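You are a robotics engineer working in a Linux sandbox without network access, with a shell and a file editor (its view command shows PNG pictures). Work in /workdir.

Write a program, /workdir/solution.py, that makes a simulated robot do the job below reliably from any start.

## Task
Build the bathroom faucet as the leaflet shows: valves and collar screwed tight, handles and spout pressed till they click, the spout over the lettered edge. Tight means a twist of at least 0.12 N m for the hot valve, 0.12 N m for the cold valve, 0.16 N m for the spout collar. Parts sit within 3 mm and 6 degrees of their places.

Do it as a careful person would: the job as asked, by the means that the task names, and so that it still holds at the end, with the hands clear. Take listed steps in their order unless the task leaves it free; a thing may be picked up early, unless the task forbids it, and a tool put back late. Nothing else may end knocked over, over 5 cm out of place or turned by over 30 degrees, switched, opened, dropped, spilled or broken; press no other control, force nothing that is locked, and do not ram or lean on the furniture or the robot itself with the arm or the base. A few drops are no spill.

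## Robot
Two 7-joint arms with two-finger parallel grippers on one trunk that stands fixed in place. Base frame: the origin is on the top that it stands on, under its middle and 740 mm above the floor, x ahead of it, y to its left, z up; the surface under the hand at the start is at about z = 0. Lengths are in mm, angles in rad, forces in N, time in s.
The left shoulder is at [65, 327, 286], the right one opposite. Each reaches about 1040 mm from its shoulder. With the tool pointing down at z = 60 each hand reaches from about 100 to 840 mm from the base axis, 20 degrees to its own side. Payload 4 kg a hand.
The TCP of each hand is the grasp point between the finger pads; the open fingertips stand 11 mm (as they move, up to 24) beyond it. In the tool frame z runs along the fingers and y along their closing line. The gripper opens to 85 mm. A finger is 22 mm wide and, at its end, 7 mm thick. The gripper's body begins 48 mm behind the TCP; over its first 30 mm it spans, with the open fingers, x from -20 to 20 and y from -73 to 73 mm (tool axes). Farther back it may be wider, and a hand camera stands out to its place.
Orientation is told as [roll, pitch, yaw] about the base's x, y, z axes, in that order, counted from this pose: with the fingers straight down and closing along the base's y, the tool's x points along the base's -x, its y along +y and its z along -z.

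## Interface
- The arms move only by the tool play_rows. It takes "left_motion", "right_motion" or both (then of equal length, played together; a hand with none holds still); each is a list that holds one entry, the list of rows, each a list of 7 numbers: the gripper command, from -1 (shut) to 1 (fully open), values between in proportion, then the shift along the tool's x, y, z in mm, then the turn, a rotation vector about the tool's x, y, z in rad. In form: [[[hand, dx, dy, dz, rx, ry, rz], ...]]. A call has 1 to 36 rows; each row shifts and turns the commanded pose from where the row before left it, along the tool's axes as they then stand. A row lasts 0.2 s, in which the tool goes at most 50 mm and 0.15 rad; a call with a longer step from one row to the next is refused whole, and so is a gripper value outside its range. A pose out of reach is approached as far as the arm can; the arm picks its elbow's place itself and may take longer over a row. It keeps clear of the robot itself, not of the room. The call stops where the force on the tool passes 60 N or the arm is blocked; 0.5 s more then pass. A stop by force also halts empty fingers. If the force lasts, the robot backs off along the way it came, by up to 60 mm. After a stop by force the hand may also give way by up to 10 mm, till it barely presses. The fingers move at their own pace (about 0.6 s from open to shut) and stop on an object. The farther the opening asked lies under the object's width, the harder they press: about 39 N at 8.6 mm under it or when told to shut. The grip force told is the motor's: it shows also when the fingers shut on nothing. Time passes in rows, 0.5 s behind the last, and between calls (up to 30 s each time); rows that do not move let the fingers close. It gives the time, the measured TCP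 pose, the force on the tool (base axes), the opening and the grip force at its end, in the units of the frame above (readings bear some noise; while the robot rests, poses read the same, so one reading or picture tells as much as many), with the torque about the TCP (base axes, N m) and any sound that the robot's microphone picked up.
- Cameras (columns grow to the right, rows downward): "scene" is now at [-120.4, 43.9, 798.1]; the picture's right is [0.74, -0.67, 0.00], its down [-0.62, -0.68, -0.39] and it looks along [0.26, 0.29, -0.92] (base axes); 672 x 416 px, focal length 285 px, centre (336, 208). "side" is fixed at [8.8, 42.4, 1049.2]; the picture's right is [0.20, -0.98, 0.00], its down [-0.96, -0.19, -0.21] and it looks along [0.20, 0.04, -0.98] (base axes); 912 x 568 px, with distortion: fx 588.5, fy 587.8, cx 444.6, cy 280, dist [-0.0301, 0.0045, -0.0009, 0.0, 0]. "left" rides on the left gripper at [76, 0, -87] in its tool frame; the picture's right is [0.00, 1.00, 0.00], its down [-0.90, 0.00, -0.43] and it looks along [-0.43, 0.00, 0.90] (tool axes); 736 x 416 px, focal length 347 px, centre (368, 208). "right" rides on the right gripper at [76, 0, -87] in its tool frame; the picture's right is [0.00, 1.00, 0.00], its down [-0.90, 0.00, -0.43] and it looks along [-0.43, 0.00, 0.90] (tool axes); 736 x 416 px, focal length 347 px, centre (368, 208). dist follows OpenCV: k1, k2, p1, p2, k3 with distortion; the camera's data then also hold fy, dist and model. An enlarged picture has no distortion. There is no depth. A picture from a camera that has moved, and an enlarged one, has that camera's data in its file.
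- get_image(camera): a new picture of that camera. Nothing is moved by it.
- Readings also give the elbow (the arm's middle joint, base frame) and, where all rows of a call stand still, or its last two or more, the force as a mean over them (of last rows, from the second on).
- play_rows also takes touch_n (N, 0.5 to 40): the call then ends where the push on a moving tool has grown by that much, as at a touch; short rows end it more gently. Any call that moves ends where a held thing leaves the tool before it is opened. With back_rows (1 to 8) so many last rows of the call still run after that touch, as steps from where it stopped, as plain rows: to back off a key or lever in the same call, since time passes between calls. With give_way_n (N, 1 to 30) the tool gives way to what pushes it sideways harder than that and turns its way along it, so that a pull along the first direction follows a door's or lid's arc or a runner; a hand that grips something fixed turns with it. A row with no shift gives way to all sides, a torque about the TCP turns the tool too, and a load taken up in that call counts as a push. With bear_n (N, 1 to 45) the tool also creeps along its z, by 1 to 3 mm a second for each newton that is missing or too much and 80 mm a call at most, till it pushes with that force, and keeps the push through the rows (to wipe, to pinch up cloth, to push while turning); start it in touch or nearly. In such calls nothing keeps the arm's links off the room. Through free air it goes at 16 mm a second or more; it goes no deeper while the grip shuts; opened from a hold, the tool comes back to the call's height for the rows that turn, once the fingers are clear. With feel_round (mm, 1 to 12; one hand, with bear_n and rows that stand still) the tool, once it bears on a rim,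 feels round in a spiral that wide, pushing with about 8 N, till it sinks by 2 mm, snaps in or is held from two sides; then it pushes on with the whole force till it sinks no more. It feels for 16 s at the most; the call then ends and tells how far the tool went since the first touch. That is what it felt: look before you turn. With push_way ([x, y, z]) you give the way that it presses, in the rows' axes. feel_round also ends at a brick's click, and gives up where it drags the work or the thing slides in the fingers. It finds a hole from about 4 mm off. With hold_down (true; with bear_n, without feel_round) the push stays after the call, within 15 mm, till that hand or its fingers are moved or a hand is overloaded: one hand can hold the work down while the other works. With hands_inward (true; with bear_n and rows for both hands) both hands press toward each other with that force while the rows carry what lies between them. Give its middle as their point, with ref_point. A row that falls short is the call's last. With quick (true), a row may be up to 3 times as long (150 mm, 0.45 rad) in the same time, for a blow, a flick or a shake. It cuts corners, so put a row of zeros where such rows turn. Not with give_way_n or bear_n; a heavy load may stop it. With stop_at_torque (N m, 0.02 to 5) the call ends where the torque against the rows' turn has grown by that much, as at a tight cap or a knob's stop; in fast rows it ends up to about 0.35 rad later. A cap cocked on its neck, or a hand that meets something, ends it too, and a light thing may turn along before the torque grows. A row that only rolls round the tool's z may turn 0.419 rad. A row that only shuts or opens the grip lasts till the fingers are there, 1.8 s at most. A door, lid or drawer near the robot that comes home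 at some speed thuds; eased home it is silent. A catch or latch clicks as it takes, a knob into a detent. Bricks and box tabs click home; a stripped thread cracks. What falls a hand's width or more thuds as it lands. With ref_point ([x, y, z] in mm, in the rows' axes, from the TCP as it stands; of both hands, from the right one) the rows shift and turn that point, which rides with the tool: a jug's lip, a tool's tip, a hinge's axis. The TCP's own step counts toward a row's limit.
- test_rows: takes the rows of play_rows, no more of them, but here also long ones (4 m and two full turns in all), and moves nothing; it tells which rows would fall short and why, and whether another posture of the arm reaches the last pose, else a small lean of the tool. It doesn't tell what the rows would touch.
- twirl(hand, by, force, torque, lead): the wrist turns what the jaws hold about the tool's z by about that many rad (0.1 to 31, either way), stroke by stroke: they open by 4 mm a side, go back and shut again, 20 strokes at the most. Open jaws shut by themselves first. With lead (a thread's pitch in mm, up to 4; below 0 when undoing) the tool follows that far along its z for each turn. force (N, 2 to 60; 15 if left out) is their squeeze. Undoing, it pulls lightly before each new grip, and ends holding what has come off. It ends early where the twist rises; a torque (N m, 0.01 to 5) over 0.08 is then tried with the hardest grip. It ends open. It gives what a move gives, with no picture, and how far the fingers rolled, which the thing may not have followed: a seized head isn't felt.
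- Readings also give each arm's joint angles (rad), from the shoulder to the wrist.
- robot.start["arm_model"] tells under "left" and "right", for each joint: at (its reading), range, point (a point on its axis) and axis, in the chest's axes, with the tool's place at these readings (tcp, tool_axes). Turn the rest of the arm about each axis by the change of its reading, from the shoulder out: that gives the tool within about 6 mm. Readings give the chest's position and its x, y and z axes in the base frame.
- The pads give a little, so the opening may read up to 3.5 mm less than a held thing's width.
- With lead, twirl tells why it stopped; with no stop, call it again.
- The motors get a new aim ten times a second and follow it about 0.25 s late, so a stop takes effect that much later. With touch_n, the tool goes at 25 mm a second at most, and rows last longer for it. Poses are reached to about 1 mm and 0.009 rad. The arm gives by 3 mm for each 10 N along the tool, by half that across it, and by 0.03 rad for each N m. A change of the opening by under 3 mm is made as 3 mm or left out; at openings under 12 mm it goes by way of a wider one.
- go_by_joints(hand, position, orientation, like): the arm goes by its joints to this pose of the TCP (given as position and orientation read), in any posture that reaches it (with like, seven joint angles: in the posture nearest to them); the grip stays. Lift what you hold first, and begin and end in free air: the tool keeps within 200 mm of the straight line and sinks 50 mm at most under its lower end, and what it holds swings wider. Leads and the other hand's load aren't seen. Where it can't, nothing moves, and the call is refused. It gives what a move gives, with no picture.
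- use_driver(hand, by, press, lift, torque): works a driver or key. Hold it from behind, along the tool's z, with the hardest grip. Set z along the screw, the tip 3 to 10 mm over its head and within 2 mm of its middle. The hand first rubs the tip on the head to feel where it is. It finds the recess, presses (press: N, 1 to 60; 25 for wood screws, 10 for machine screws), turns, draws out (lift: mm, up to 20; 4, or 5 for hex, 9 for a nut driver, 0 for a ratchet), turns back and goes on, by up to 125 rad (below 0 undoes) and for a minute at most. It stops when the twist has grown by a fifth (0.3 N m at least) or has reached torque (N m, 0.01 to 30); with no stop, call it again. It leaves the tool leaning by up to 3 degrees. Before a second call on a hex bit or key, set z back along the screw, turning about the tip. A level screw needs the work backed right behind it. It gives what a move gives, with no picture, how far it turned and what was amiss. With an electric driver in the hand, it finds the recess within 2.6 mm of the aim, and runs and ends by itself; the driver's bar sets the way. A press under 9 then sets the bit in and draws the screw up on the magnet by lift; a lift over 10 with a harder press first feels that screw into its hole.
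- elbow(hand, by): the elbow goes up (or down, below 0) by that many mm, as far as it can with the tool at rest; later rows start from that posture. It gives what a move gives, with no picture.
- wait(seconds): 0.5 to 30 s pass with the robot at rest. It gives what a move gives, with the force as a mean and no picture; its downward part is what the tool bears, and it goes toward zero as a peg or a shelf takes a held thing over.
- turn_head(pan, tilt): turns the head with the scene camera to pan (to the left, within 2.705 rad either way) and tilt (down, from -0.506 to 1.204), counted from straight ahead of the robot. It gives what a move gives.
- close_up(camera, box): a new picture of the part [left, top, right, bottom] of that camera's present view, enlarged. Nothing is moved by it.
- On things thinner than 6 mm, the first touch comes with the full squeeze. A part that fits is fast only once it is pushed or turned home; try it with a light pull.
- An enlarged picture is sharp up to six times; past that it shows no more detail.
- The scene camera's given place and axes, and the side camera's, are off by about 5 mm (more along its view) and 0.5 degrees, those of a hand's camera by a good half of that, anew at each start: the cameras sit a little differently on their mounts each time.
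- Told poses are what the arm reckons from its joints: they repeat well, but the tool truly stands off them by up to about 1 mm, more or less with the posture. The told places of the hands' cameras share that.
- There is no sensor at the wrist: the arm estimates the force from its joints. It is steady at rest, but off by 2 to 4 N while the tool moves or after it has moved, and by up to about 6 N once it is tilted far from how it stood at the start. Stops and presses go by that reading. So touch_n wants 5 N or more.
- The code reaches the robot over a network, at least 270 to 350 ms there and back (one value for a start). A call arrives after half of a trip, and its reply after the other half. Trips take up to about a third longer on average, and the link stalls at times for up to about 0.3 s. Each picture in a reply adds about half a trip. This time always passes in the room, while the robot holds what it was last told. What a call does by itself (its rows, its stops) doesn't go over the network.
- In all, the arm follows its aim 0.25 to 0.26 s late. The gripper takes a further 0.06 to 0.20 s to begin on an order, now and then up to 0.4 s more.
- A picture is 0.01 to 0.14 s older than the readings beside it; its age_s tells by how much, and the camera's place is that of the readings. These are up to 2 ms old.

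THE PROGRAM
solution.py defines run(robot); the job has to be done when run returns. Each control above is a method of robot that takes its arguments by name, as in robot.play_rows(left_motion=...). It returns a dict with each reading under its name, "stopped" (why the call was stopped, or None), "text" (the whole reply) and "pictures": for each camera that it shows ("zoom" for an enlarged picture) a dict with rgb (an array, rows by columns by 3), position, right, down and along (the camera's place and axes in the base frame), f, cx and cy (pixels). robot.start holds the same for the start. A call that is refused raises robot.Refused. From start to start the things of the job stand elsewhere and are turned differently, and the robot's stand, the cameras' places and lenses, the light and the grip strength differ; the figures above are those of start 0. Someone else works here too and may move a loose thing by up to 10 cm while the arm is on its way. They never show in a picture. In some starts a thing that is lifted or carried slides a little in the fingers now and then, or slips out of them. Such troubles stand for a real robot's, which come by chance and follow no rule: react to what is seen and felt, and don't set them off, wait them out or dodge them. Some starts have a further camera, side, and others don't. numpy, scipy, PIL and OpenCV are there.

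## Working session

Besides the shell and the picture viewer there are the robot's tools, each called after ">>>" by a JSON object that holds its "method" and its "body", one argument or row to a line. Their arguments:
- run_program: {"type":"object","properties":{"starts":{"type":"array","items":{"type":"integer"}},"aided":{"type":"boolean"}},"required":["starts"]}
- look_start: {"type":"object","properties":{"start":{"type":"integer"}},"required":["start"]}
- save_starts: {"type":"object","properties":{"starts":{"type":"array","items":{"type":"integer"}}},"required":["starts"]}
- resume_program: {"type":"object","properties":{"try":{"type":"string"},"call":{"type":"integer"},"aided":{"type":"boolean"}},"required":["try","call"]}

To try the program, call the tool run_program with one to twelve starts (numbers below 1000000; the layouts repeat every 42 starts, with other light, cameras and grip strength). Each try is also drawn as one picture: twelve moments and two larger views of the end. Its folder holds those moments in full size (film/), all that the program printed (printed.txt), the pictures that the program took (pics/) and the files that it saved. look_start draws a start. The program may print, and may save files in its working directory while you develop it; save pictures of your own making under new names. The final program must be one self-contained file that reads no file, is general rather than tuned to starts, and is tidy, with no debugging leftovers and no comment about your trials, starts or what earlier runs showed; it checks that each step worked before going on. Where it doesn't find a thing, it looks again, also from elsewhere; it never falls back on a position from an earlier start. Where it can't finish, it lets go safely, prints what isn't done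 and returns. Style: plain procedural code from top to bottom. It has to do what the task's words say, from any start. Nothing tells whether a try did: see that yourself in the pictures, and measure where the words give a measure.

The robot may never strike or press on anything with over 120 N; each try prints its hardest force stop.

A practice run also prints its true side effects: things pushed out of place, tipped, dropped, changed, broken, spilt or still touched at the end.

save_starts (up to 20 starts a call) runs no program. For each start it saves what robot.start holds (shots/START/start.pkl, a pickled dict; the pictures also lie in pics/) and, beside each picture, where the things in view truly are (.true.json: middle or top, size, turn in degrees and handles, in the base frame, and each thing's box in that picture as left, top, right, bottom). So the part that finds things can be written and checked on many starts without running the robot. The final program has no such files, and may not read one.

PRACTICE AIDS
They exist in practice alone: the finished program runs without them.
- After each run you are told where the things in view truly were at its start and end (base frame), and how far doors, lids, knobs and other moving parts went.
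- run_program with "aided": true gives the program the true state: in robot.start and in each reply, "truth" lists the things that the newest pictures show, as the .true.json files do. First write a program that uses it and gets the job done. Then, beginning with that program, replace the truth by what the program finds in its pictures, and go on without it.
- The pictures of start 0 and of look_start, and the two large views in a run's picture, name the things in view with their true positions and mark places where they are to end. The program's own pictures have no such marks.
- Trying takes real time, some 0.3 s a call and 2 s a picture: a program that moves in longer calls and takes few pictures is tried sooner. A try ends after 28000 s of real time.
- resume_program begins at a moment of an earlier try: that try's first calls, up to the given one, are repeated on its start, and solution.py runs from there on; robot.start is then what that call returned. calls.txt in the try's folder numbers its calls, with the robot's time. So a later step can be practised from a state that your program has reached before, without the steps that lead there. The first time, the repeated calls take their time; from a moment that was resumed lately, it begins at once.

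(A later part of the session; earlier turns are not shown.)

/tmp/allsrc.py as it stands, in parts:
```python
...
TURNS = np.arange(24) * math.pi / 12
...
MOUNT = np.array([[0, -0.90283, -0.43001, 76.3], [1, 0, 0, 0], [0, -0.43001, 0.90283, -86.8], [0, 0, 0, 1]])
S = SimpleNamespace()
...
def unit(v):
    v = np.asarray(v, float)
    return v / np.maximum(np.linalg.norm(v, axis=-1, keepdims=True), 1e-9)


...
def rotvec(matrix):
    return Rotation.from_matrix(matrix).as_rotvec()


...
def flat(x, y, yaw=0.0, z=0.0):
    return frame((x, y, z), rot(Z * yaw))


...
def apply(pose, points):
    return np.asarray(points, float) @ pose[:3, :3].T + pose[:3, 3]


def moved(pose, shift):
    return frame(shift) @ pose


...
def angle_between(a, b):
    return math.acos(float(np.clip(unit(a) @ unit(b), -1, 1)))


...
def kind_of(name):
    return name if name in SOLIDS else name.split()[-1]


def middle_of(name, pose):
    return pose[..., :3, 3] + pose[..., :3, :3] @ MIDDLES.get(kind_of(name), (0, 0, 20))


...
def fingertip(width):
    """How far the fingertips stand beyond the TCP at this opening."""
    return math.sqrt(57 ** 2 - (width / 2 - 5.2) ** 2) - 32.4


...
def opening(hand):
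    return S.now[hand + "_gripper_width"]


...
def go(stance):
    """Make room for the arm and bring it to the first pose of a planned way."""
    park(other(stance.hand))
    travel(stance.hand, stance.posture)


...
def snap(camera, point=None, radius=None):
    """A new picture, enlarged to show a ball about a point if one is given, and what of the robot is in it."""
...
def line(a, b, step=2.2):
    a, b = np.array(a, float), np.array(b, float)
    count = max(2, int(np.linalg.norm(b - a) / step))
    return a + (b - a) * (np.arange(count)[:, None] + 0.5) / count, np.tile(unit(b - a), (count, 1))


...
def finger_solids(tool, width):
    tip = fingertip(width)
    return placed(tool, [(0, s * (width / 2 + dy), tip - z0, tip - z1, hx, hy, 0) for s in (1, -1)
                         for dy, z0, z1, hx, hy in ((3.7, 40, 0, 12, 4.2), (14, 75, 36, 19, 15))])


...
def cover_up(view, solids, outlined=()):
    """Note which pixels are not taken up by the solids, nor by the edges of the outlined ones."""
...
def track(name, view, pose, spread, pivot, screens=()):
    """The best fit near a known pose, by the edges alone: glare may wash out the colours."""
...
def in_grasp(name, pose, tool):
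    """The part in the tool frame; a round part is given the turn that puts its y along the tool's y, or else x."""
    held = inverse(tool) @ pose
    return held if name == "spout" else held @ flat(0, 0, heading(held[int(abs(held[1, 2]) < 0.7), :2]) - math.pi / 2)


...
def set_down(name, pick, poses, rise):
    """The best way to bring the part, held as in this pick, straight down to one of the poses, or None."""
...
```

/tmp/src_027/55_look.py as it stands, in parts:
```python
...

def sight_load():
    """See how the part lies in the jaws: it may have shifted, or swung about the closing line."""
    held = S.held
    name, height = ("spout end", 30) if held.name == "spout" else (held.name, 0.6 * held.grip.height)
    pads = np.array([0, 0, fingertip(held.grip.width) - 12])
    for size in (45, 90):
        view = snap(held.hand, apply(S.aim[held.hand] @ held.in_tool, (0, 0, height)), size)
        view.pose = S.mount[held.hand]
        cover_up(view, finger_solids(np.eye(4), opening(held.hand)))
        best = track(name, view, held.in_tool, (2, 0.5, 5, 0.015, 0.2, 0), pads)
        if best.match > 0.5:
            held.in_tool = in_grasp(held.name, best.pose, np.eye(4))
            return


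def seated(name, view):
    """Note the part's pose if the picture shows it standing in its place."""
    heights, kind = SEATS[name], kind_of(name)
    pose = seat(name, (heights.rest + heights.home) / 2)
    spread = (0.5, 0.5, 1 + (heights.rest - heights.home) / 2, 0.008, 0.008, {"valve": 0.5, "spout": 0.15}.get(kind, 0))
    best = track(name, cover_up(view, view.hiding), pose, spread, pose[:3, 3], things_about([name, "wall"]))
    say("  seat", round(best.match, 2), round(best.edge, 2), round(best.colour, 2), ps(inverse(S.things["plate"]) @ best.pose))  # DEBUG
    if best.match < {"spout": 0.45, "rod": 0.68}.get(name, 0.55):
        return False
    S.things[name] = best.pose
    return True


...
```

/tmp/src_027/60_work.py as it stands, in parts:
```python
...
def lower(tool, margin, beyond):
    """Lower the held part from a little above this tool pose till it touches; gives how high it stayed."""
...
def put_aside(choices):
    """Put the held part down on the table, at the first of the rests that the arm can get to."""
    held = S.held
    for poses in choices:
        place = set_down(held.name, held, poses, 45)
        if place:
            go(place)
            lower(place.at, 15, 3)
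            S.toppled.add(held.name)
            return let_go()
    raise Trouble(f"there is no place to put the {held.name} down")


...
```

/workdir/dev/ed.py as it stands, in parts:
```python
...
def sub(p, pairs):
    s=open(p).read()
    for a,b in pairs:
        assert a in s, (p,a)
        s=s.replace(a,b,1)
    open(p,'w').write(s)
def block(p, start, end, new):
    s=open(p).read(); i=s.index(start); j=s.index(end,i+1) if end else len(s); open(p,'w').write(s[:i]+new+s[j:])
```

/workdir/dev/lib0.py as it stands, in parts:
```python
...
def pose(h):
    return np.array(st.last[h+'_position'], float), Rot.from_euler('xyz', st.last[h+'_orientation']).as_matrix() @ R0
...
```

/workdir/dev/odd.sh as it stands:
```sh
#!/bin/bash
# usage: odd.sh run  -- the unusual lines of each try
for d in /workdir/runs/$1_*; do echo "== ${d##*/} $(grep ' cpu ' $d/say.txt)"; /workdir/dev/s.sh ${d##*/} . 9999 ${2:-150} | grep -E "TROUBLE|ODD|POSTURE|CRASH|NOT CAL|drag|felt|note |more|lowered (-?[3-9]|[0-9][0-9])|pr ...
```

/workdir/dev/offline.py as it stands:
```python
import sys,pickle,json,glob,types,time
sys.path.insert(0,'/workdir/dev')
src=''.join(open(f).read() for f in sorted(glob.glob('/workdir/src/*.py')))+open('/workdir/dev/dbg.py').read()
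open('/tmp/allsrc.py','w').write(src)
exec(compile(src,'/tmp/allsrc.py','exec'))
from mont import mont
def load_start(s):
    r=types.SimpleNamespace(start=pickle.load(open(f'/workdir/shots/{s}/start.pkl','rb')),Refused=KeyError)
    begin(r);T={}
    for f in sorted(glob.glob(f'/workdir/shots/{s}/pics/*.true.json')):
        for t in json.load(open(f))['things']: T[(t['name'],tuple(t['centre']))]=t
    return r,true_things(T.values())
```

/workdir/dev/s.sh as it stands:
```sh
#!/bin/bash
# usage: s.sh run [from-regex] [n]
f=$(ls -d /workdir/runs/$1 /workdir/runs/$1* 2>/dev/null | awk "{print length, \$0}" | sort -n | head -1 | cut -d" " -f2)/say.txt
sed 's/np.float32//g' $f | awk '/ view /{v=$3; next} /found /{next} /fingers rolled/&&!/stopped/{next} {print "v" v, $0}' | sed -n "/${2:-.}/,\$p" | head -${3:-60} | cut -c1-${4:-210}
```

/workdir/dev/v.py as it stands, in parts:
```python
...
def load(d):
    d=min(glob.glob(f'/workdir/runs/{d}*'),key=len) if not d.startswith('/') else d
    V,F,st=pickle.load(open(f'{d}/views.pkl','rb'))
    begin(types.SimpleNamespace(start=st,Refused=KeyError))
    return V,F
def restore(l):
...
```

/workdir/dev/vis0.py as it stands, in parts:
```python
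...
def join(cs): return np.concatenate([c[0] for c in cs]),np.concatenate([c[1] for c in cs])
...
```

```bash
cd /workdir/dev; cat > q7.py <<'E'
from v import *
load('027_start57'); C=pickle.load(open('/tmp/held.pkl','rb')); side=int(sys.argv[1]); o=[]; A=[]
for d,l,p,low in C:
    p0=l['held']['in_tool']; m0=middle_of('hot valve',p0); los=unit(m0-MOUNT[:3,3]); n=l['held']['name']
    if (abs(los@p0[:3,2])>.7)!=side: continue
    v=restore(l); v.pose=l['mount'][l['tag']]; cover_up(v,finger_solids(np.eye(4),l['w'][l['tag']]))
    pads=np.array([0,0,fingertip(26.5)-12])
    fs=[track(n,v,p0@flat(0,0,a),(2,.5,5,.015,.2,0),pads) for a in np.arange(6)*math.pi/18]
    k=int(np.argmax([f.match for f in fs])); p=fs[k].pose; m=middle_of(n,p)
    t=rotvec(p[:3,:3]@(p0@flat(0,0,k*math.pi/18))[:3,:3].T)[1]; A.append(((m-m0)@los,(m-m0)@np.cross(Y,los),t,fs[k].match))
    o.append(f"{k}:{A[-1][0]:.1f}/{t:.2f}"+'!'*(low>3.01))
print(side,' '.join(o)); print(np.mean(A,0),np.std(A,0))
E
export OMP_NUM_THREADS=1; python3 q7.py 0 > /tmp/a.txt & python3 q7.py 1 > /tmp/b.txt; wait; cat /tmp/a.txt /tmp/b.txt
```

```text
0 0:-0.4/0.07 4:-0.8/-0.11! 3:0.6/-0.14! 2:2.6/-0.04 0:0.3/-0.04 0:1.1/0.00 4:4.6/-0.05 2:2.9/-0.06 0:2.1/0.00 0:1.2/0.05 0:0.6/-0.10 5:2.5/-0.24! 0:1.3/-0.00 5:0.5/-0.06 0:0.8/0.00 0:1.0/-0.00 3:3.7/-0.09! 4:2.2/0.06 0:2.2/-0.00! 0:1.0/0.00 5:-0.4/0.08 0:0.1/-0.09 1:0.9/0.00 0:1.1/-0.04 4:1.2/-0.06 0:1.7/-0.00 4:3.4/-0.09! 0:1.1/-0.11! 0:0.5/0.00 4:4.5/0.05 1:0.7/-0.07!
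[ 1.44 -0.22 -0.03  0.74] [1.34 0.55 0.07 0.04]
1 0:2.2/-0.03 3:-3.5/0.02 0:2.4/-0.02 0:1.8/-0.02 0:1.8/-0.01 0:1.2/-0.00 0:1.5/-0.01! 0:4.0/0.09 1:0.1/-0.00 5:-1.7/0.05 0:-0.1/-0.01 0:1.9/-0.02 0:0.9/0.02 0:0.1/-0.02 0:0.6/0.01 5:0.5/0.00 0:2.3/-0.02 5:-1.0/0.04 0:-0.3/-0.01 0:-0.2/0.02 0:0.5/0.00 0:3.1/-0.02 0:0.3/-0.01 0:1.1/-0.01 0:0.1/-0.01 0:0.6/-0.00 0:-0.3/-0.01 0:0.6/-0.01 0:-0.7/0.03 0:1.2/-0.01 0:0.5/-0.02 0:-0.1/-0.01 1:-0.3/-0.00! 0:0.0/-0.01 1:-0.6/-0.02 0:-0.1/0.00 0:3.6/-0.03 1:0.9/0.03 0:0.1/-0.02
[ 0.64 -0.13 -0.    0.79] [1.39 0.33 0.02 0.05]
```

```bash
cd /workdir/dev; cat > e1.py <<'E'
from ed import *
block('/workdir/src/55_look.py', 'def sight_load(', 'def seated(', '''def sight_load(in_doubt):
    """See how the part lies in the jaws: it may have shifted, or swung about the closing line.

    A valve's depth and tilt show poorly, so it is taken to lie as it was gripped unless there is cause for doubt."""
    held = S.held
    name, height = ("spout end", 30) if held.name == "spout" else (held.name, 0.6 * held.grip.height)
    pads, valve = Z * (fingertip(held.grip.width) - 12), kind_of(name) == "valve"
    for size in (45, 90):
        view = snap(held.hand, apply(S.aim[held.hand] @ held.in_tool, Z * height), size)
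        view.pose = S.mount[held.hand]
        cover_up(view, finger_solids(np.eye(4), opening(held.hand)))
        best = max((track(name, view, held.in_tool @ flat(0, 0, roll), (2, 0.5, 5, 0.015, 0.2, 0), pads)
                    for roll in TURNS[:4 if valve else 1]), key=lambda found: found.match)
        if best.match > 0.5:
            shift = middle_of(name, best.pose) - middle_of(name, held.in_tool)
            aside = np.linalg.norm(np.cross(shift, unit(pads - MOUNT[:3, 3])))
            if in_doubt or not valve or aside > 1.5 or angle_between(best.pose[:3, 2], held.in_tool[:3, 2]) > 0.16:
                held.in_tool = in_grasp(held.name, best.pose, np.eye(4))
            return


''')
sub('/workdir/src/60_work.py', [
('''        sight_load()''', '''        sight_load(attempt > 1)'''),
('''        place = set_down(held.name, held, poses, 45)
        if place:
            go(place)
            lower(place.at, 15, 3)''', '''        place = set_down(held.name, held, moved(np.array(poses), 5 * Z), 40)
        if place:
            go(place)
            lower(place.at, 10, 9)'''),
])
E
python3 e1.py; ./build.sh dev/dbg.py
```

```text
(no output)
```

>>> {"method": "run_program", "body": {
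  "starts": [66,67,68,69,70,71,73,74,76,78]
}}

```text
start 66: the program ran to its end; ended at 1327 s after 510 calls; force stops 0; side effects: none; picture: runs/028_start66/film.png
truly, at the start (base frame, mm): valve cover middle [293.0, 265.0, 19.0], turned 161.0 degrees; valve cover middle [244.0, 524.0, 19.0], turned -132.0 degrees; plug rod middle [283.0, -27.0, 41.0], turned -118.0 degrees; hot valve middle [315.0, 345.0, 12.0], turned -106.0 degrees; hot faucet handle middle [113.0, 195.0, 13.0], turned -121.0 degrees; cold valve middle [389.0, 246.0, 12.0], turned -62.0 degrees; cold faucet handle middle [132.0, -127.0, 13.0], turned 15.0 degrees; spout collar middle [358.0, 459.0, 13.0], turned -69.0 degrees; faucet spout middle [287.0, 56.0, 80.0], turned -118.0 degrees; spout block middle [302.0, 8.0, 17.0], turned -118.0 degrees; leaflet middle [554.0, 241.0, 133.0], turned -91.0 degrees; valve block middle [162.0, 415.0, 10.0], turned -90.0 degrees
truly, at the end (base frame, mm): valve cover middle [203.0, 255.0, 57.0], turned 161.0 degrees; valve cover middle [203.0, 105.0, 57.0], turned -80.0 degrees; plug rod middle [240.0, 180.0, 74.0], turned -93.0 degrees; hot valve middle [202.0, 255.0, 66.0], turned -135.0 degrees; hot faucet handle middle [202.0, 255.0, 90.0], turned -137.0 degrees; cold valve middle [202.0, 105.0, 66.0], turned 108.0 degrees; cold faucet handle middle [202.0, 105.0, 90.0], turned 36.0 degrees; spout collar middle [202.0, 180.0, 52.0], turned -113.0 degrees; faucet spout middle [168.0, 180.0, 111.0], turned -90.0 degrees
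The faucet is built.

start 67: the program ran to its end; ended at 1094 s after 403 calls; force stops 0; side effects: none; picture: runs/028_start67/film.png
truly, at the start (base frame, mm): valve cover middle [418.0, 122.0, 19.0], turned 77.0 degrees; valve cover middle [435.0, 410.0, 19.0], turned 121.0 degrees; plug rod middle [288.0, -62.0, 41.0], turned -81.0 degrees; hot valve middle [338.0, 452.0, 12.0], turned 153.0 degrees; hot faucet handle middle [76.0, 132.0, 13.0], turned 132.0 degrees; cold valve middle [387.0, 296.0, 12.0], turned 10.0 degrees; cold faucet handle middle [309.0, -146.0, 13.0], turned -48.0 degrees; spout collar middle [532.0, 450.0, 13.0], turned -61.0 degrees; faucet spout middle [241.0, 7.0, 80.0], turned -81.0 degrees; spout block middle [281.0, -22.0, 17.0], turned -81.0 degrees; leaflet middle [618.0, 140.0, 133.0], turned -101.0 degrees
truly, at the end (base frame, mm): valve cover middle [302.0, 305.0, 57.0], turned 107.0 degrees; valve cover middle [302.0, 156.0, 57.0], turned 75.0 degrees; plug rod middle [340.0, 230.0, 74.0], turned -64.0 degrees; hot valve middle [302.0, 305.0, 66.0], turned -102.0 degrees; hot faucet handle middle [302.0, 305.0, 90.0], turned 117.0 degrees; cold valve middle [302.0, 155.0, 66.0], turned -134.0 degrees; cold faucet handle middle [302.0, 155.0, 90.0], turned -18.0 degrees; spout collar middle [302.0, 230.0, 52.0], turned -119.0 degrees; faucet spout middle [268.0, 230.0, 111.0], turned -90.0 degrees
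The faucet is built.

start 68: the program ran to its end; ended at 1043 s after 396 calls; force stops 0; side effects: none; picture: runs/028_start68/film.png
truly, at the start (base frame, mm): valve cover middle [465.0, 275.0, 19.0], turned -69.0 degrees; valve cover middle [403.0, 30.0, 19.0], turned 119.0 degrees; plug rod middle [394.0, -186.0, 41.0], turned -130.0 degrees; hot valve middle [221.0, 184.0, 12.0], turned -8.0 degrees; hot faucet handle middle [194.0, -186.0, 13.0], turned 160.0 degrees; cold valve middle [182.0, 294.0, 12.0], turned 38.0 degrees; cold faucet handle middle [218.0, -34.0, 13.0], turned -120.0 degrees; spout collar middle [392.0, 226.0, 13.0], turned -130.0 degrees; faucet spout middle [415.0, -106.0, 80.0], turned -130.0 degrees; leaflet middle [640.0, 133.0, 133.0], turned -88.0 degrees; spout block middle [420.0, -156.0, 17.0], turned -130.0 degrees; valve block middle [262.0, 315.0, 10.0], turned -90.0 degrees
truly, at the end (base frame, mm): valve cover middle [303.0, 155.0, 57.0], turned -100.0 degrees; valve cover middle [302.0, 6.0, 57.0], turned 134.0 degrees; plug rod middle [340.0, 80.0, 74.0], turned -85.0 degrees; hot valve middle [302.0, 155.0, 66.0], turned -163.0 degrees; hot faucet handle middle [302.0, 155.0, 90.0], turned -155.0 degrees; cold valve middle [302.0, 5.0, 66.0], turned 46.0 degrees; cold faucet handle middle [302.0, 5.0, 90.0], turned -151.0 degrees; spout collar middle [302.0, 80.0, 52.0], turned -160.0 degrees; faucet spout middle [268.0, 81.0, 111.0], turned -91.0 degrees
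The faucet is built.

start 69: the program ran to its end; ended at 1030 s after 394 calls; force stops 0; side effects: none; picture: runs/028_start69/film.png
truly, at the start (base frame, mm): valve cover middle [199.0, 197.0, 19.0], turned 161.0 degrees; valve cover middle [388.0, 295.0, 19.0], turned -149.0 degrees; plug rod middle [327.0, -203.0, 41.0], turned -77.0 degrees; hot valve middle [84.0, 177.0, 12.0], turned 158.0 degrees; hot faucet handle middle [190.0, 47.0, 13.0], turned 84.0 degrees; cold valve middle [163.0, 122.0, 12.0], turned 109.0 degrees; cold faucet handle middle [201.0, -33.0, 13.0], turned -109.0 degrees; spout collar middle [478.0, 358.0, 13.0], turned -165.0 degrees; faucet spout middle [275.0, -138.0, 80.0], turned -77.0 degrees; leaflet middle [642.0, 138.0, 133.0], turned -87.0 degrees; spout block middle [318.0, -164.0, 17.0], turned -77.0 degrees; valve block middle [262.0, 315.0, 10.0], turned -90.0 degrees
truly, at the end (base frame, mm): valve cover middle [302.0, 4.0, 57.0], turned 146.0 degrees; valve cover middle [302.0, 155.0, 57.0], turned -149.0 degrees; plug rod middle [340.0, 80.0, 74.0], turned -46.0 degrees; hot valve middle [302.0, 155.0, 66.0], turned -73.0 degrees; hot faucet handle middle [302.0, 155.0, 90.0], turned 69.0 degrees; cold valve middle [302.0, 5.0, 66.0], turned 60.0 degrees; cold faucet handle middle [302.0, 5.0, 90.0], turned -109.0 degrees; spout collar middle [302.0, 80.0, 52.0], turned 151.0 degrees; faucet spout middle [268.0, 80.0, 111.0], turned -90.0 degrees
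The faucet is built.

start 70: the program ran to its end; ended at 1066 s after 396 calls; force stops 0; side effects: none; picture: runs/028_start70/film.png
truly, at the start (base frame, mm): valve cover middle [345.0, 543.0, 19.0], turned -95.0 degrees; valve cover middle [386.0, 357.0, 19.0], turned 0.0 degrees; plug rod middle [247.0, -142.0, 41.0], turned -122.0 degrees; hot valve middle [186.0, 297.0, 12.0], turned 45.0 degrees; hot faucet handle middle [128.0, 134.0, 13.0], turned -130.0 degrees; cold valve middle [439.0, 425.0, 12.0], turned 78.0 degrees; cold faucet handle middle [405.0, 137.0, 13.0], turned 42.0 degrees; spout collar middle [404.0, 248.0, 13.0], turned -5.0 degrees; faucet spout middle [257.0, -59.0, 80.0], turned -122.0 degrees; spout block middle [268.0, -108.0, 17.0], turned -122.0 degrees; leaflet middle [621.0, 164.0, 133.0], turned -80.0 degrees; valve block middle [262.0, 415.0, 10.0], turned -90.0 degrees
truly, at the end (base frame, mm): valve cover middle [302.0, 105.0, 57.0], turned 174.0 degrees; valve cover middle [302.0, 255.0, 57.0], turned -15.0 degrees; plug rod middle [340.0, 180.0, 74.0], turned -92.0 degrees; hot valve middle [302.0, 255.0, 66.0], turned 107.0 degrees; hot faucet handle middle [302.0, 255.0, 90.0], turned -145.0 degrees; cold valve middle [302.0, 105.0, 66.0], turned -58.0 degrees; cold faucet handle middle [302.0, 105.0, 90.0], turned 42.0 degrees; spout collar middle [302.0, 180.0, 52.0], turned -4.0 degrees; faucet spout middle [268.0, 180.0, 111.0], turned -90.0 degrees
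The faucet is built.

start 71: the program ran to its end; ended at 980 s after 383 calls; force stops 0; side effects: none; picture: runs/028_start71/film.png
truly, at the start (base frame, mm): valve cover middle [174.0, 216.0, 19.0], turned -176.0 degrees; valve cover middle [407.0, -79.0, 19.0], turned -144.0 degrees; plug rod middle [371.0, -312.0, 41.0], turned -100.0 degrees; hot valve middle [435.0, 165.0, 12.0], turned -180.0 degrees; hot faucet handle middle [227.0, -286.0, 13.0], turned 65.0 degrees; cold valve middle [379.0, 210.0, 12.0], turned 86.0 degrees; cold faucet handle middle [114.0, -107.0, 13.0], turned -29.0 degrees; spout collar middle [423.0, 361.0, 13.0], turned -167.0 degrees; faucet spout middle [348.0, -232.0, 80.0], turned -100.0 degrees; leaflet middle [665.0, -9.0, 133.0], turned -89.0 degrees; spout block middle [378.0, -272.0, 17.0], turned -100.0 degrees
truly, at the end (base frame, mm): valve cover middle [302.0, 55.0, 57.0], turned 155.0 degrees; valve cover middle [302.0, -95.0, 57.0], turned -144.0 degrees; plug rod middle [340.0, -20.0, 74.0], turned -70.0 degrees; hot valve middle [302.0, 55.0, 66.0], turned 150.0 degrees; hot faucet handle middle [302.0, 55.0, 90.0], turned 95.0 degrees; cold valve middle [302.0, -95.0, 66.0], turned 104.0 degrees; cold faucet handle middle [302.0, -95.0, 90.0], turned 1.0 degrees; spout collar middle [302.0, -20.0, 52.0], turned 134.0 degrees; faucet spout middle [268.0, -20.0, 111.0], turned -90.0 degrees
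The faucet is built.

start 73: the program ran to its end; ended at 1055 s after 406 calls; force stops 0; side effects: none; picture: runs/028_start73/film.png
truly, at the start (base frame, mm): valve cover middle [442.0, 74.0, 19.0], turned 160.0 degrees; valve cover middle [67.0, 134.0, 19.0], turned -13.0 degrees; plug rod middle [337.0, -180.0, 41.0], turned -93.0 degrees; hot valve middle [441.0, 407.0, 12.0], turned -142.0 degrees; hot faucet handle middle [261.0, -274.0, 13.0], turned 130.0 degrees; cold valve middle [215.0, 106.0, 12.0], turned 9.0 degrees; cold faucet handle middle [81.0, -113.0, 13.0], turned -178.0 degrees; spout collar middle [428.0, 268.0, 13.0], turned 49.0 degrees; faucet spout middle [305.0, -103.0, 80.0], turned -93.0 degrees; leaflet middle [617.0, 112.0, 133.0], turned -89.0 degrees; spout block middle [339.0, -140.0, 17.0], turned -93.0 degrees
truly, at the end (base frame, mm): valve cover middle [302.0, 154.0, 57.0], turned 176.0 degrees; valve cover middle [302.0, 5.0, 57.0], turned -43.0 degrees; plug rod middle [339.0, 80.0, 74.0], turned -106.0 degrees; hot valve middle [302.0, 155.0, 66.0], turned -165.0 degrees; hot faucet handle middle [302.0, 155.0, 90.0], turned 176.0 degrees; cold valve middle [302.0, 5.0, 66.0], turned -59.0 degrees; cold faucet handle middle [302.0, 5.0, 90.0], turned -148.0 degrees; spout collar middle [302.0, 80.0, 52.0], turned 48.0 degrees; faucet spout middle [268.0, 80.0, 111.0], turned -90.0 degrees
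The faucet is built.

start 74: the program ran to its end; ended at 1280 s after 519 calls; force stops 0; side effects: none; picture: runs/028_start74/film.png
truly, at the start (base frame, mm): valve cover middle [57.0, 159.0, 19.0], turned 145.0 degrees; valve cover middle [127.0, 43.0, 19.0], turned -127.0 degrees; plug rod middle [385.0, -316.0, 41.0], turned -73.0 degrees; hot valve middle [421.0, -93.0, 12.0], turned 163.0 degrees; hot faucet handle middle [167.0, -107.0, 13.0], turned -44.0 degrees; cold valve middle [429.0, 247.0, 12.0], turned 158.0 degrees; cold faucet handle middle [30.0, -175.0, 13.0], turned -9.0 degrees; spout collar middle [383.0, 119.0, 13.0], turned 156.0 degrees; faucet spout middle [329.0, -254.0, 80.0], turned -73.0 degrees; leaflet middle [617.0, 24.0, 133.0], turned -82.0 degrees; spout block middle [374.0, -278.0, 17.0], turned -73.0 degrees
truly, at the end (base frame, mm): valve cover middle [302.0, -95.0, 57.0], turned 101.0 degrees; valve cover middle [302.0, 56.0, 57.0], turned -149.0 degrees; plug rod middle [340.0, -21.0, 74.0], turned -31.0 degrees; hot valve middle [302.0, 55.0, 66.0], turned 138.0 degrees; hot faucet handle middle [302.0, 55.0, 90.0], turned -13.0 degrees; cold valve middle [302.0, -95.0, 66.0], turned -120.0 degrees; cold faucet handle middle [302.0, -95.0, 90.0], turned 20.0 degrees; spout collar middle [302.0, -20.0, 52.0], turned 51.0 degrees; faucet spout middle [268.0, -20.0, 111.0], turned -90.0 degrees
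The faucet is built.

start 76: the program ran to its end; ended at 1092 s after 409 calls; force stops 0; side effects: none; picture: runs/028_start76/film.png
truly, at the start (base frame, mm): valve cover middle [416.0, 175.0, 19.0], turned -18.0 degrees; valve cover middle [461.0, 328.0, 19.0], turned 137.0 degrees; plug rod middle [437.0, 0.0, 41.0], turned -88.0 degrees; hot valve middle [385.0, 478.0, 12.0], turned -77.0 degrees; hot faucet handle middle [238.0, -16.0, 13.0], turned -39.0 degrees; cold valve middle [94.0, 496.0, 12.0], turned -172.0 degrees; cold faucet handle middle [214.0, 274.0, 13.0], turned 85.0 degrees; spout collar middle [449.0, 257.0, 13.0], turned 142.0 degrees; faucet spout middle [398.0, 74.0, 80.0], turned -88.0 degrees; leaflet middle [636.0, 367.0, 133.0], turned -99.0 degrees; spout block middle [435.0, 40.0, 17.0], turned -88.0 degrees; valve block middle [262.0, 515.0, 10.0], turned -90.0 degrees
truly, at the end (base frame, mm): valve cover middle [302.0, 354.0, 57.0], turned 12.0 degrees; valve cover middle [301.0, 205.0, 57.0], turned 107.0 degrees; plug rod middle [340.0, 280.0, 74.0], turned -73.0 degrees; hot valve middle [302.0, 355.0, 66.0], turned 128.0 degrees; hot faucet handle middle [302.0, 355.0, 90.0], turned 21.0 degrees; cold valve middle [302.0, 205.0, 66.0], turned -123.0 degrees; cold faucet handle middle [302.0, 205.0, 90.0], turned 54.0 degrees; spout collar middle [302.0, 280.0, 52.0], turned 156.0 degrees; faucet spout middle [268.0, 281.0, 111.0], turned -91.0 degrees
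The faucet is built.

start 78: the program ran to its end; ended at 1080 s after 402 calls; force stops 0; side effects: none; picture: runs/028_start78/film.png
truly, at the start (base frame, mm): valve cover middle [393.0, 249.0, 19.0], turned -70.0 degrees; valve cover middle [162.0, 325.0, 19.0], turned -74.0 degrees; plug rod middle [427.0, -85.0, 41.0], turned -62.0 degrees; hot valve middle [523.0, 542.0, 12.0], turned -141.0 degrees; hot faucet handle middle [169.0, 38.0, 13.0], turned -13.0 degrees; cold valve middle [163.0, 255.0, 12.0], turned -76.0 degrees; cold faucet handle middle [209.0, 189.0, 13.0], turned 167.0 degrees; spout collar middle [447.0, 438.0, 13.0], turned 36.0 degrees; faucet spout middle [360.0, -35.0, 80.0], turned -62.0 degrees; leaflet middle [624.0, 225.0, 133.0], turned -87.0 degrees; spout block middle [408.0, -50.0, 17.0], turned -62.0 degrees; valve block middle [262.0, 465.0, 10.0], turned -90.0 degrees
truly, at the end (base frame, mm): valve cover middle [302.0, 155.0, 57.0], turned -101.0 degrees; valve cover middle [302.0, 305.0, 57.0], turned -134.0 degrees; plug rod middle [340.0, 231.0, 74.0], turned -33.0 degrees; hot valve middle [302.0, 305.0, 66.0], turned -104.0 degrees; hot faucet handle middle [302.0, 305.0, 90.0], turned -13.0 degrees; cold valve middle [302.0, 155.0, 66.0], turned -135.0 degrees; cold faucet handle middle [302.0, 155.0, 90.0], turned 152.0 degrees; spout collar middle [302.0, 230.0, 52.0], turned -24.0 degrees; faucet spout middle [268.0, 231.0, 111.0], turned -91.0 degrees
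The faucet is built.
```

```bash
cd /workdir; cp -r src /tmp/src_028; dev/odd.sh 028 120 10
```

```text
== 028_start66 1327 cpu 65.59
v54 948 ODD go_by_joints {'hand': 'left'} stopped (left hand): the held thing left the tool; the commanded pose is now t
v54 948 TROUBLE second cover the left arm was stopped: stopped (left hand): the held thing left the tool; the commanded 
v54 948 TROUBLE second cover the second cover has slipped out
v57 980 ODD go_by_joints {'hand': 'right'} stopped (right hand): the held thing left the tool; the commanded pose is now
v57 980 TROUBLE second cover the right arm was stopped: stopped (right hand): the held thing left the tool; the commande
v57 980 TROUBLE second cover the second cover has slipped out
v85 1230     press 45 [-0.6 -2.2 44.2] [202.5, 104.4, 126.5] heard: snap
== 028_start67 1094 cpu 45.72
== 028_start68 1043 cpu 42.52
== 028_start69 1030 cpu 43.57
v55 890     press 45 [-1.2  0.4 44.9] [301.8, 155.0, 126.1] heard: snap
== 028_start70 1066 cpu 41.86
== 028_start71 980 cpu 40.06
v20 134   lowered 5.60 [-2.8  1.2 -3.6]
== 028_start73 1055 cpu 42.07
v53 901     press 45 [-0.6 -1.3 44.7] [301.8, 154.6, 126.5] heard: snap
v60 956     press 45 [ 0.5  1.2 44.9] [302.5, 5.4, 126.5] heard: snap
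== 028_start74 1280 cpu 74.84
v18 134   lowered 5.80 [-1.1  0.2  1.9]
v20 142   lowered 6.10 [-0.3  0.8  1.1]
v20 148   felt the left tool went since the first touch: [-2.1, -4.1, -5.6] | stopped in row 2 (left hand): it sank and 
v25 362 ODD go_by_joints {'hand': 'left'} stopped (left hand): the held thing left the tool; the commanded pose is now t
v25 362 TROUBLE cold valve the left arm was stopped: stopped (left hand): the held thing left the tool; the commanded po
v25 362 TROUBLE cold valve the cold valve has slipped out
v29 380   drag left [ 38.97 -22.5    0.  ] 0
v42 636 ODD go_by_joints {'hand': 'left'} stopped (left hand): the held thing left the tool; the commanded pose is now t
v42 636 TROUBLE collar the left arm was stopped: stopped (left hand): the held thing left the tool; the commanded pose i
v42 636 TROUBLE collar the collar has slipped out
== 028_start76 1092 cpu 47.32
== 028_start78 1080 cpu 45.60
```

```bash
cd /workdir/dev; cat > final.py <<'E'
import glob,ast,re,collections
src=''.join(open(f).read() for f in sorted(glob.glob('/workdir/src/*.py')))
out=''.join(l for l in src.splitlines(True) if '# DEBUG' not in l)
tree=ast.parse(out); open('/workdir/solution.py','w').write(out)
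names=collections.Counter(re.findall(r'[A-Za-z_]\w*',out))
top=[n.name for n in tree.body if isinstance(n,(ast.FunctionDef,ast.ClassDef))]+[x.id for n in tree.body if isinstance(n,ast.Assign) for t in n.targets for x in ast.walk(t) if isinstance(x,ast.Name)]+[a.asname or a.name for n in tree.body if isinstance(n,(ast.Import,ast.ImportFrom)) for a in n.names]
print('unused top:',[n for n in top if names[n]<2 and n!='run'])
import builtins
for f in [n for n in tree.body if isinstance(n,ast.FunctionDef)]:
    st={x.id for x in ast.walk(f) if isinstance(x,ast.Name) and isinstance(x.ctx,ast.Store)}|{x.arg for x in ast.walk(f) if isinstance(x,ast.arg)}
    ld={x.id for x in ast.walk(f) if isinstance(x,ast.Name) and isinstance(x.ctx,ast.Load)}
    inner={x.name for x in ast.walk(f) if isinstance(x,(ast.FunctionDef,ast.ExceptHandler))}
    if st-ld-{'_'}: print('unused in',f.name,st-ld-{'_'})
    if ld-st-set(top)-set(dir(builtins))-inner: print('UNDEFINED in',f.name,ld-st-set(top)-set(dir(builtins))-inner)
attrs=collections.Counter(re.findall(r'\bS\.(\w+)',out)); print('rare S attrs',[a for a,c in attrs.items() if c<3])
for i,l in enumerate(out.splitlines(),1):
    if len(l)>120: print(i,len(l),l)
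print(len(out.splitlines()),'lines')
E
python3 final.py
```

```text
unused top: []
rare S attrs ['posts', 'head']
54 129     "spout end": [(0, 0, z, r) for z, r in ((2.2, 7.7), (9.3, 7.8), (16.4, 7.8), (29, 12), (35.8, 12), (37.8, 10), (37.8, 7.9))],
72 123     "handle": [("tint", 0, 0, 26, 13.5, 1), ("grey", 0, 0, 26, 5, 1), ("tint", 0, 0, 0, 12, -1), ("tint", 0, 0, 0, 8, -1)],
663 125         view = view_of(call("close_up", camera=camera, box=np.r_[middle - half, middle + half].tolist())["pictures"]["zoom"])
937 125         leaning = [turn @ frame(Z * 16, rot(Y * 1.12)) @ middle @ flat(0, 0, a) for turn in headings for a in (0, 0.35, 0.7)]
958 122             points = grain * np.unique(((eye + ways * (anchor[2] - eye[2]) / ways[:, 2:])[:, :2] / grain).round(), axis=0)
974 141     marks = poses[:, None, :3, 3] + np.array([(0, 0, 0), (0, 0, 30), (0, 30 * (name not in ROUND), 0)]) @ poses[:, :3, :3].transpose(0, 2, 1)
1022 135     fits, seen, pixels = (part[0] for part in edge_fits(name, view, poses, 0.5 * GRAINS[kind][0], shown_edges(name, view, found.pose)))
1031 121         one, two = (look_up(view, colour_map(view, "table"), project(view, stem + s * aside))[0].mean() for s in (1, -1))
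1066 130     tall = [s for thing in ("leaflet", "spout") if thing != name and thing in S.things for s in solids_of(thing, S.things[thing])]
1071 122         cover_up(view, view.hiding + tall + placed(plate, LABELS), placed(plate, SOLIDS["plate"][:3] + LABELS) + tall[:1])
1076 122     fits = [settle(name, view, pose) for pose in shortlist(name, poses, scores, 6 if name in S.toppled else 3, 3 * grain)]
1083 122     return sum(np.linalg.norm(middle_of(name, poses) - place, axis=-1) < 20 for thing, place in S.misses if thing == name)
1334 122     return sorted((name for name in (*BLOCKS, "spout", *ROUND) if name not in S.things), key=lambda name: "cover" in name)
1342 126         if not (name == "rod" and "spout block" in S.things and notice(name, view, near(S.things["spout block"][:3, 3], 60))):
1409 132     options = [SimpleNamespace(hand=hand, posture=posture, cost=cost + 0.5 * parked(hand) + (chance + S.chance) * S.random.random())
1462 124         round_it = sorted((posture for posture, _ in viewpoints(hand, point, far, (0, 0.3, -0.3, 0.5))), key=lambda q: q[6])
1571 121     found = fit("plate", [cover_up(view, view.hiding)], known, (1.5, 1.5, 0.7, 0, 0, 0.004), (2, 1.2, 0.8, 0.5), screens)
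1741 121             high = lower(moved(S.aim[hand], Z * (tool[2, 3] - S.aim[hand][2, 3])), S.aim[hand][2, 3] - tool[2, 3] + 1, 8)
1833 122         reply = call("twirl", hand=hand, by=float(TURNS[steps]), force=15, torque=TWIST, lead=pitch if rise > 0 else 0.01)
1966 lines
```

```bash
cd /workdir; dev/s.sh 028_start74 " hot valve" 9 150; dev/s.sh 028_start71 " hot valve" 9 150
```

```text
v14 92 hot valve [ 414.8 -117.    11.2] z[290. 957.   0.] y1.28 ('left', 0.79, True)
v16 108   seen [ 413.5 -117.6   11. ] z[292. 956.   0.] y1.27 off [1.34 0.  ]
v17 128     track hot valve [0.52 0.6  0.46 0.55 0.5  0.62] 0.68 [-4.34  0.3   4.5 ] [-0.01 -0.01  0.  ]
v17 128     track hot valve [0.53 0.54 0.61 0.6  0.61 0.59] 0.61 [-1.19  0.09  2.45] [-0.    0.08 -0.  ]
v17 128     track hot valve [0.62 0.6  0.6  0.51 0.56 0.5 ] 0.62 [-0.6  -0.12  0.07] [-0.  0. -0.]
v17 128     track hot valve [0.56 0.67 0.58 0.63 0.52 0.7 ] 0.7 [-4.05  0.04  4.07] [-0.   -0.01 -0.  ]
v18 128   plate 0.861819 [ 0.49 -0.18 -0.31]
v18 134   lowered 5.80 [-1.1  0.2  1.9]
v19 136     track hot valve [0.52 0.47 0.52 0.6  0.65 0.54] 0.65 [-4.29 -0.22  4.47] [ 0.01 -0.    0.  ]
v16 91 hot valve [436.9 139.2  10.2] z[   7. 1000.    0.] y1.56 ('left', -0.79, True)
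v18 107   seen [435.7 141.4  12. ] z[  -2. 1000.    0.] y1.57 off [2.67 0.01]
v19 128     track hot valve [0.73 0.78 0.59 0.77 0.64 0.57] 0.78 [-1.36 -0.13  1.85] [ 0.   -0.02 -0.  ]
v19 128     track hot valve [0.6  0.55 0.58 0.46 0.45 0.62] 0.6 [ 0.26 -0.1   0.6 ] [-0. -0. -0.]
v19 128     track hot valve [0.53 0.44 0.46 0.54 0.49 0.55] 0.53 [ 0.24 -0.06  0.71] [-0.  0. -0.]
v19 128     track hot valve [0.57 0.61 0.5  0.57 0.47 0.55] 0.57 [ 0.18 -0.1   0.72] [ 0. -0.  0.]
v20 128   plate 0.17 [-0.34  0.18 -0.02]
v20 134   lowered 5.60 [-2.8  1.2 -3.6]
v21 136     track hot valve [0.74 0.73 0.69 0.73 0.52 0.64] 0.74 [-0.33 -0.07  1.38] [ 0.    0.01 -0.  ]
```

```bash
cd /workdir; ls; ls dev src; cat dev/final.py; wc -l src/* solution.py
```

```text
__pycache__
dev
pics
runs
shots
solution.py
src
start0
view
dev:
build.sh
c1.py
c2.py
c3.py
c3s.py
c4.py
c5.py
data.py
dbg.py
e1.py
ed.py
exp_a.py
exp_b.py
exp_c.py
exp_d.py
exp_e.py
exp_f.py
exp_g.py
exp_h.py
exp_lib.py
exp_lib2.py
final.py
g1.py
g2.py
g3.pkl
g3.py
g4.pkl
g4.py
g5.py
g6.py
g7.py
g8.py
geo1.pkl
geo2.pkl
k1.py
k2.py
k3.py
k4.py
k5.py
k6.py
k7.py
lib0.py
mont.py
odd.sh
offline.py
q1.py
q2.py
q3.py
q4.py
q5.py
q6.py
q7.py
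r1.py
r2.py
resume.py
s.sh
t1.py
t2.py
t3.py
t4.py
t5.py
truth.py
truth2.py
v.py
vis0.py

src:
00_head.py
10_geom.py
20_arm.py
30_motion.py
40_sight.py
45_find.py
50_plan.py
55_look.py
60_work.py
import glob,ast,re,collections
src=''.join(open(f).read() for f in sorted(glob.glob('/workdir/src/*.py')))
out=''.join(l for l in src.splitlines(True) if '# DEBUG' not in l)
tree=ast.parse(out); open('/workdir/solution.py','w').write(out)
names=collections.Counter(re.findall(r'[A-Za-z_]\w*',out))
top=[n.name for n in tree.body if isinstance(n,(ast.FunctionDef,ast.ClassDef))]+[x.id for n in tree.body if isinstance(n,ast.Assign) for t in n.targets for x in ast.walk(t) if isinstance(x,ast.Name)]+[a.asname or a.name for n in tree.body if isinstance(n,(ast.Import,ast.ImportFrom)) for a in n.names]
print('unused top:',[n for n in top if names[n]<2 and n!='run'])
import builtins
for f in [n for n in tree.body if isinstance(n,ast.FunctionDef)]:
    st={x.id for x in ast.walk(f) if isinstance(x,ast.Name) and isinstance(x.ctx,ast.Store)}|{x.arg for x in ast.walk(f) if isinstance(x,ast.arg)}
    ld={x.id for x in ast.walk(f) if isinstance(x,ast.Name) and isinstance(x.ctx,ast.Load)}
    inner={x.name for x in ast.walk(f) if isinstance(x,(ast.FunctionDef,ast.ExceptHandler))}
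    if st-ld-{'_'}: print('unused in',f.name,st-ld-{'_'})
    if ld-st-set(top)-set(dir(builtins))-inner: print('UNDEFINED in',f.name,ld-st-set(top)-set(dir(builtins))-inner)
attrs=collections.Counter(re.findall(r'\bS\.(\w+)',out)); print('rare S attrs',[a for a,c in attrs.items() if c<3])
for i,l in enumerate(out.splitlines(),1):
    if len(l)>120: print(i,len(l),l)
print(len(out.splitlines()),'lines')
   123 src/00_head.py
   110 src/10_geom.py
   251 src/20_arm.py
   143 src/30_motion.py
   192 src/40_sight.py
   287 src/45_find.py
   196 src/50_plan.py
   325 src/55_look.py
   363 src/60_work.py
  1966 solution.py
  3956 total
```

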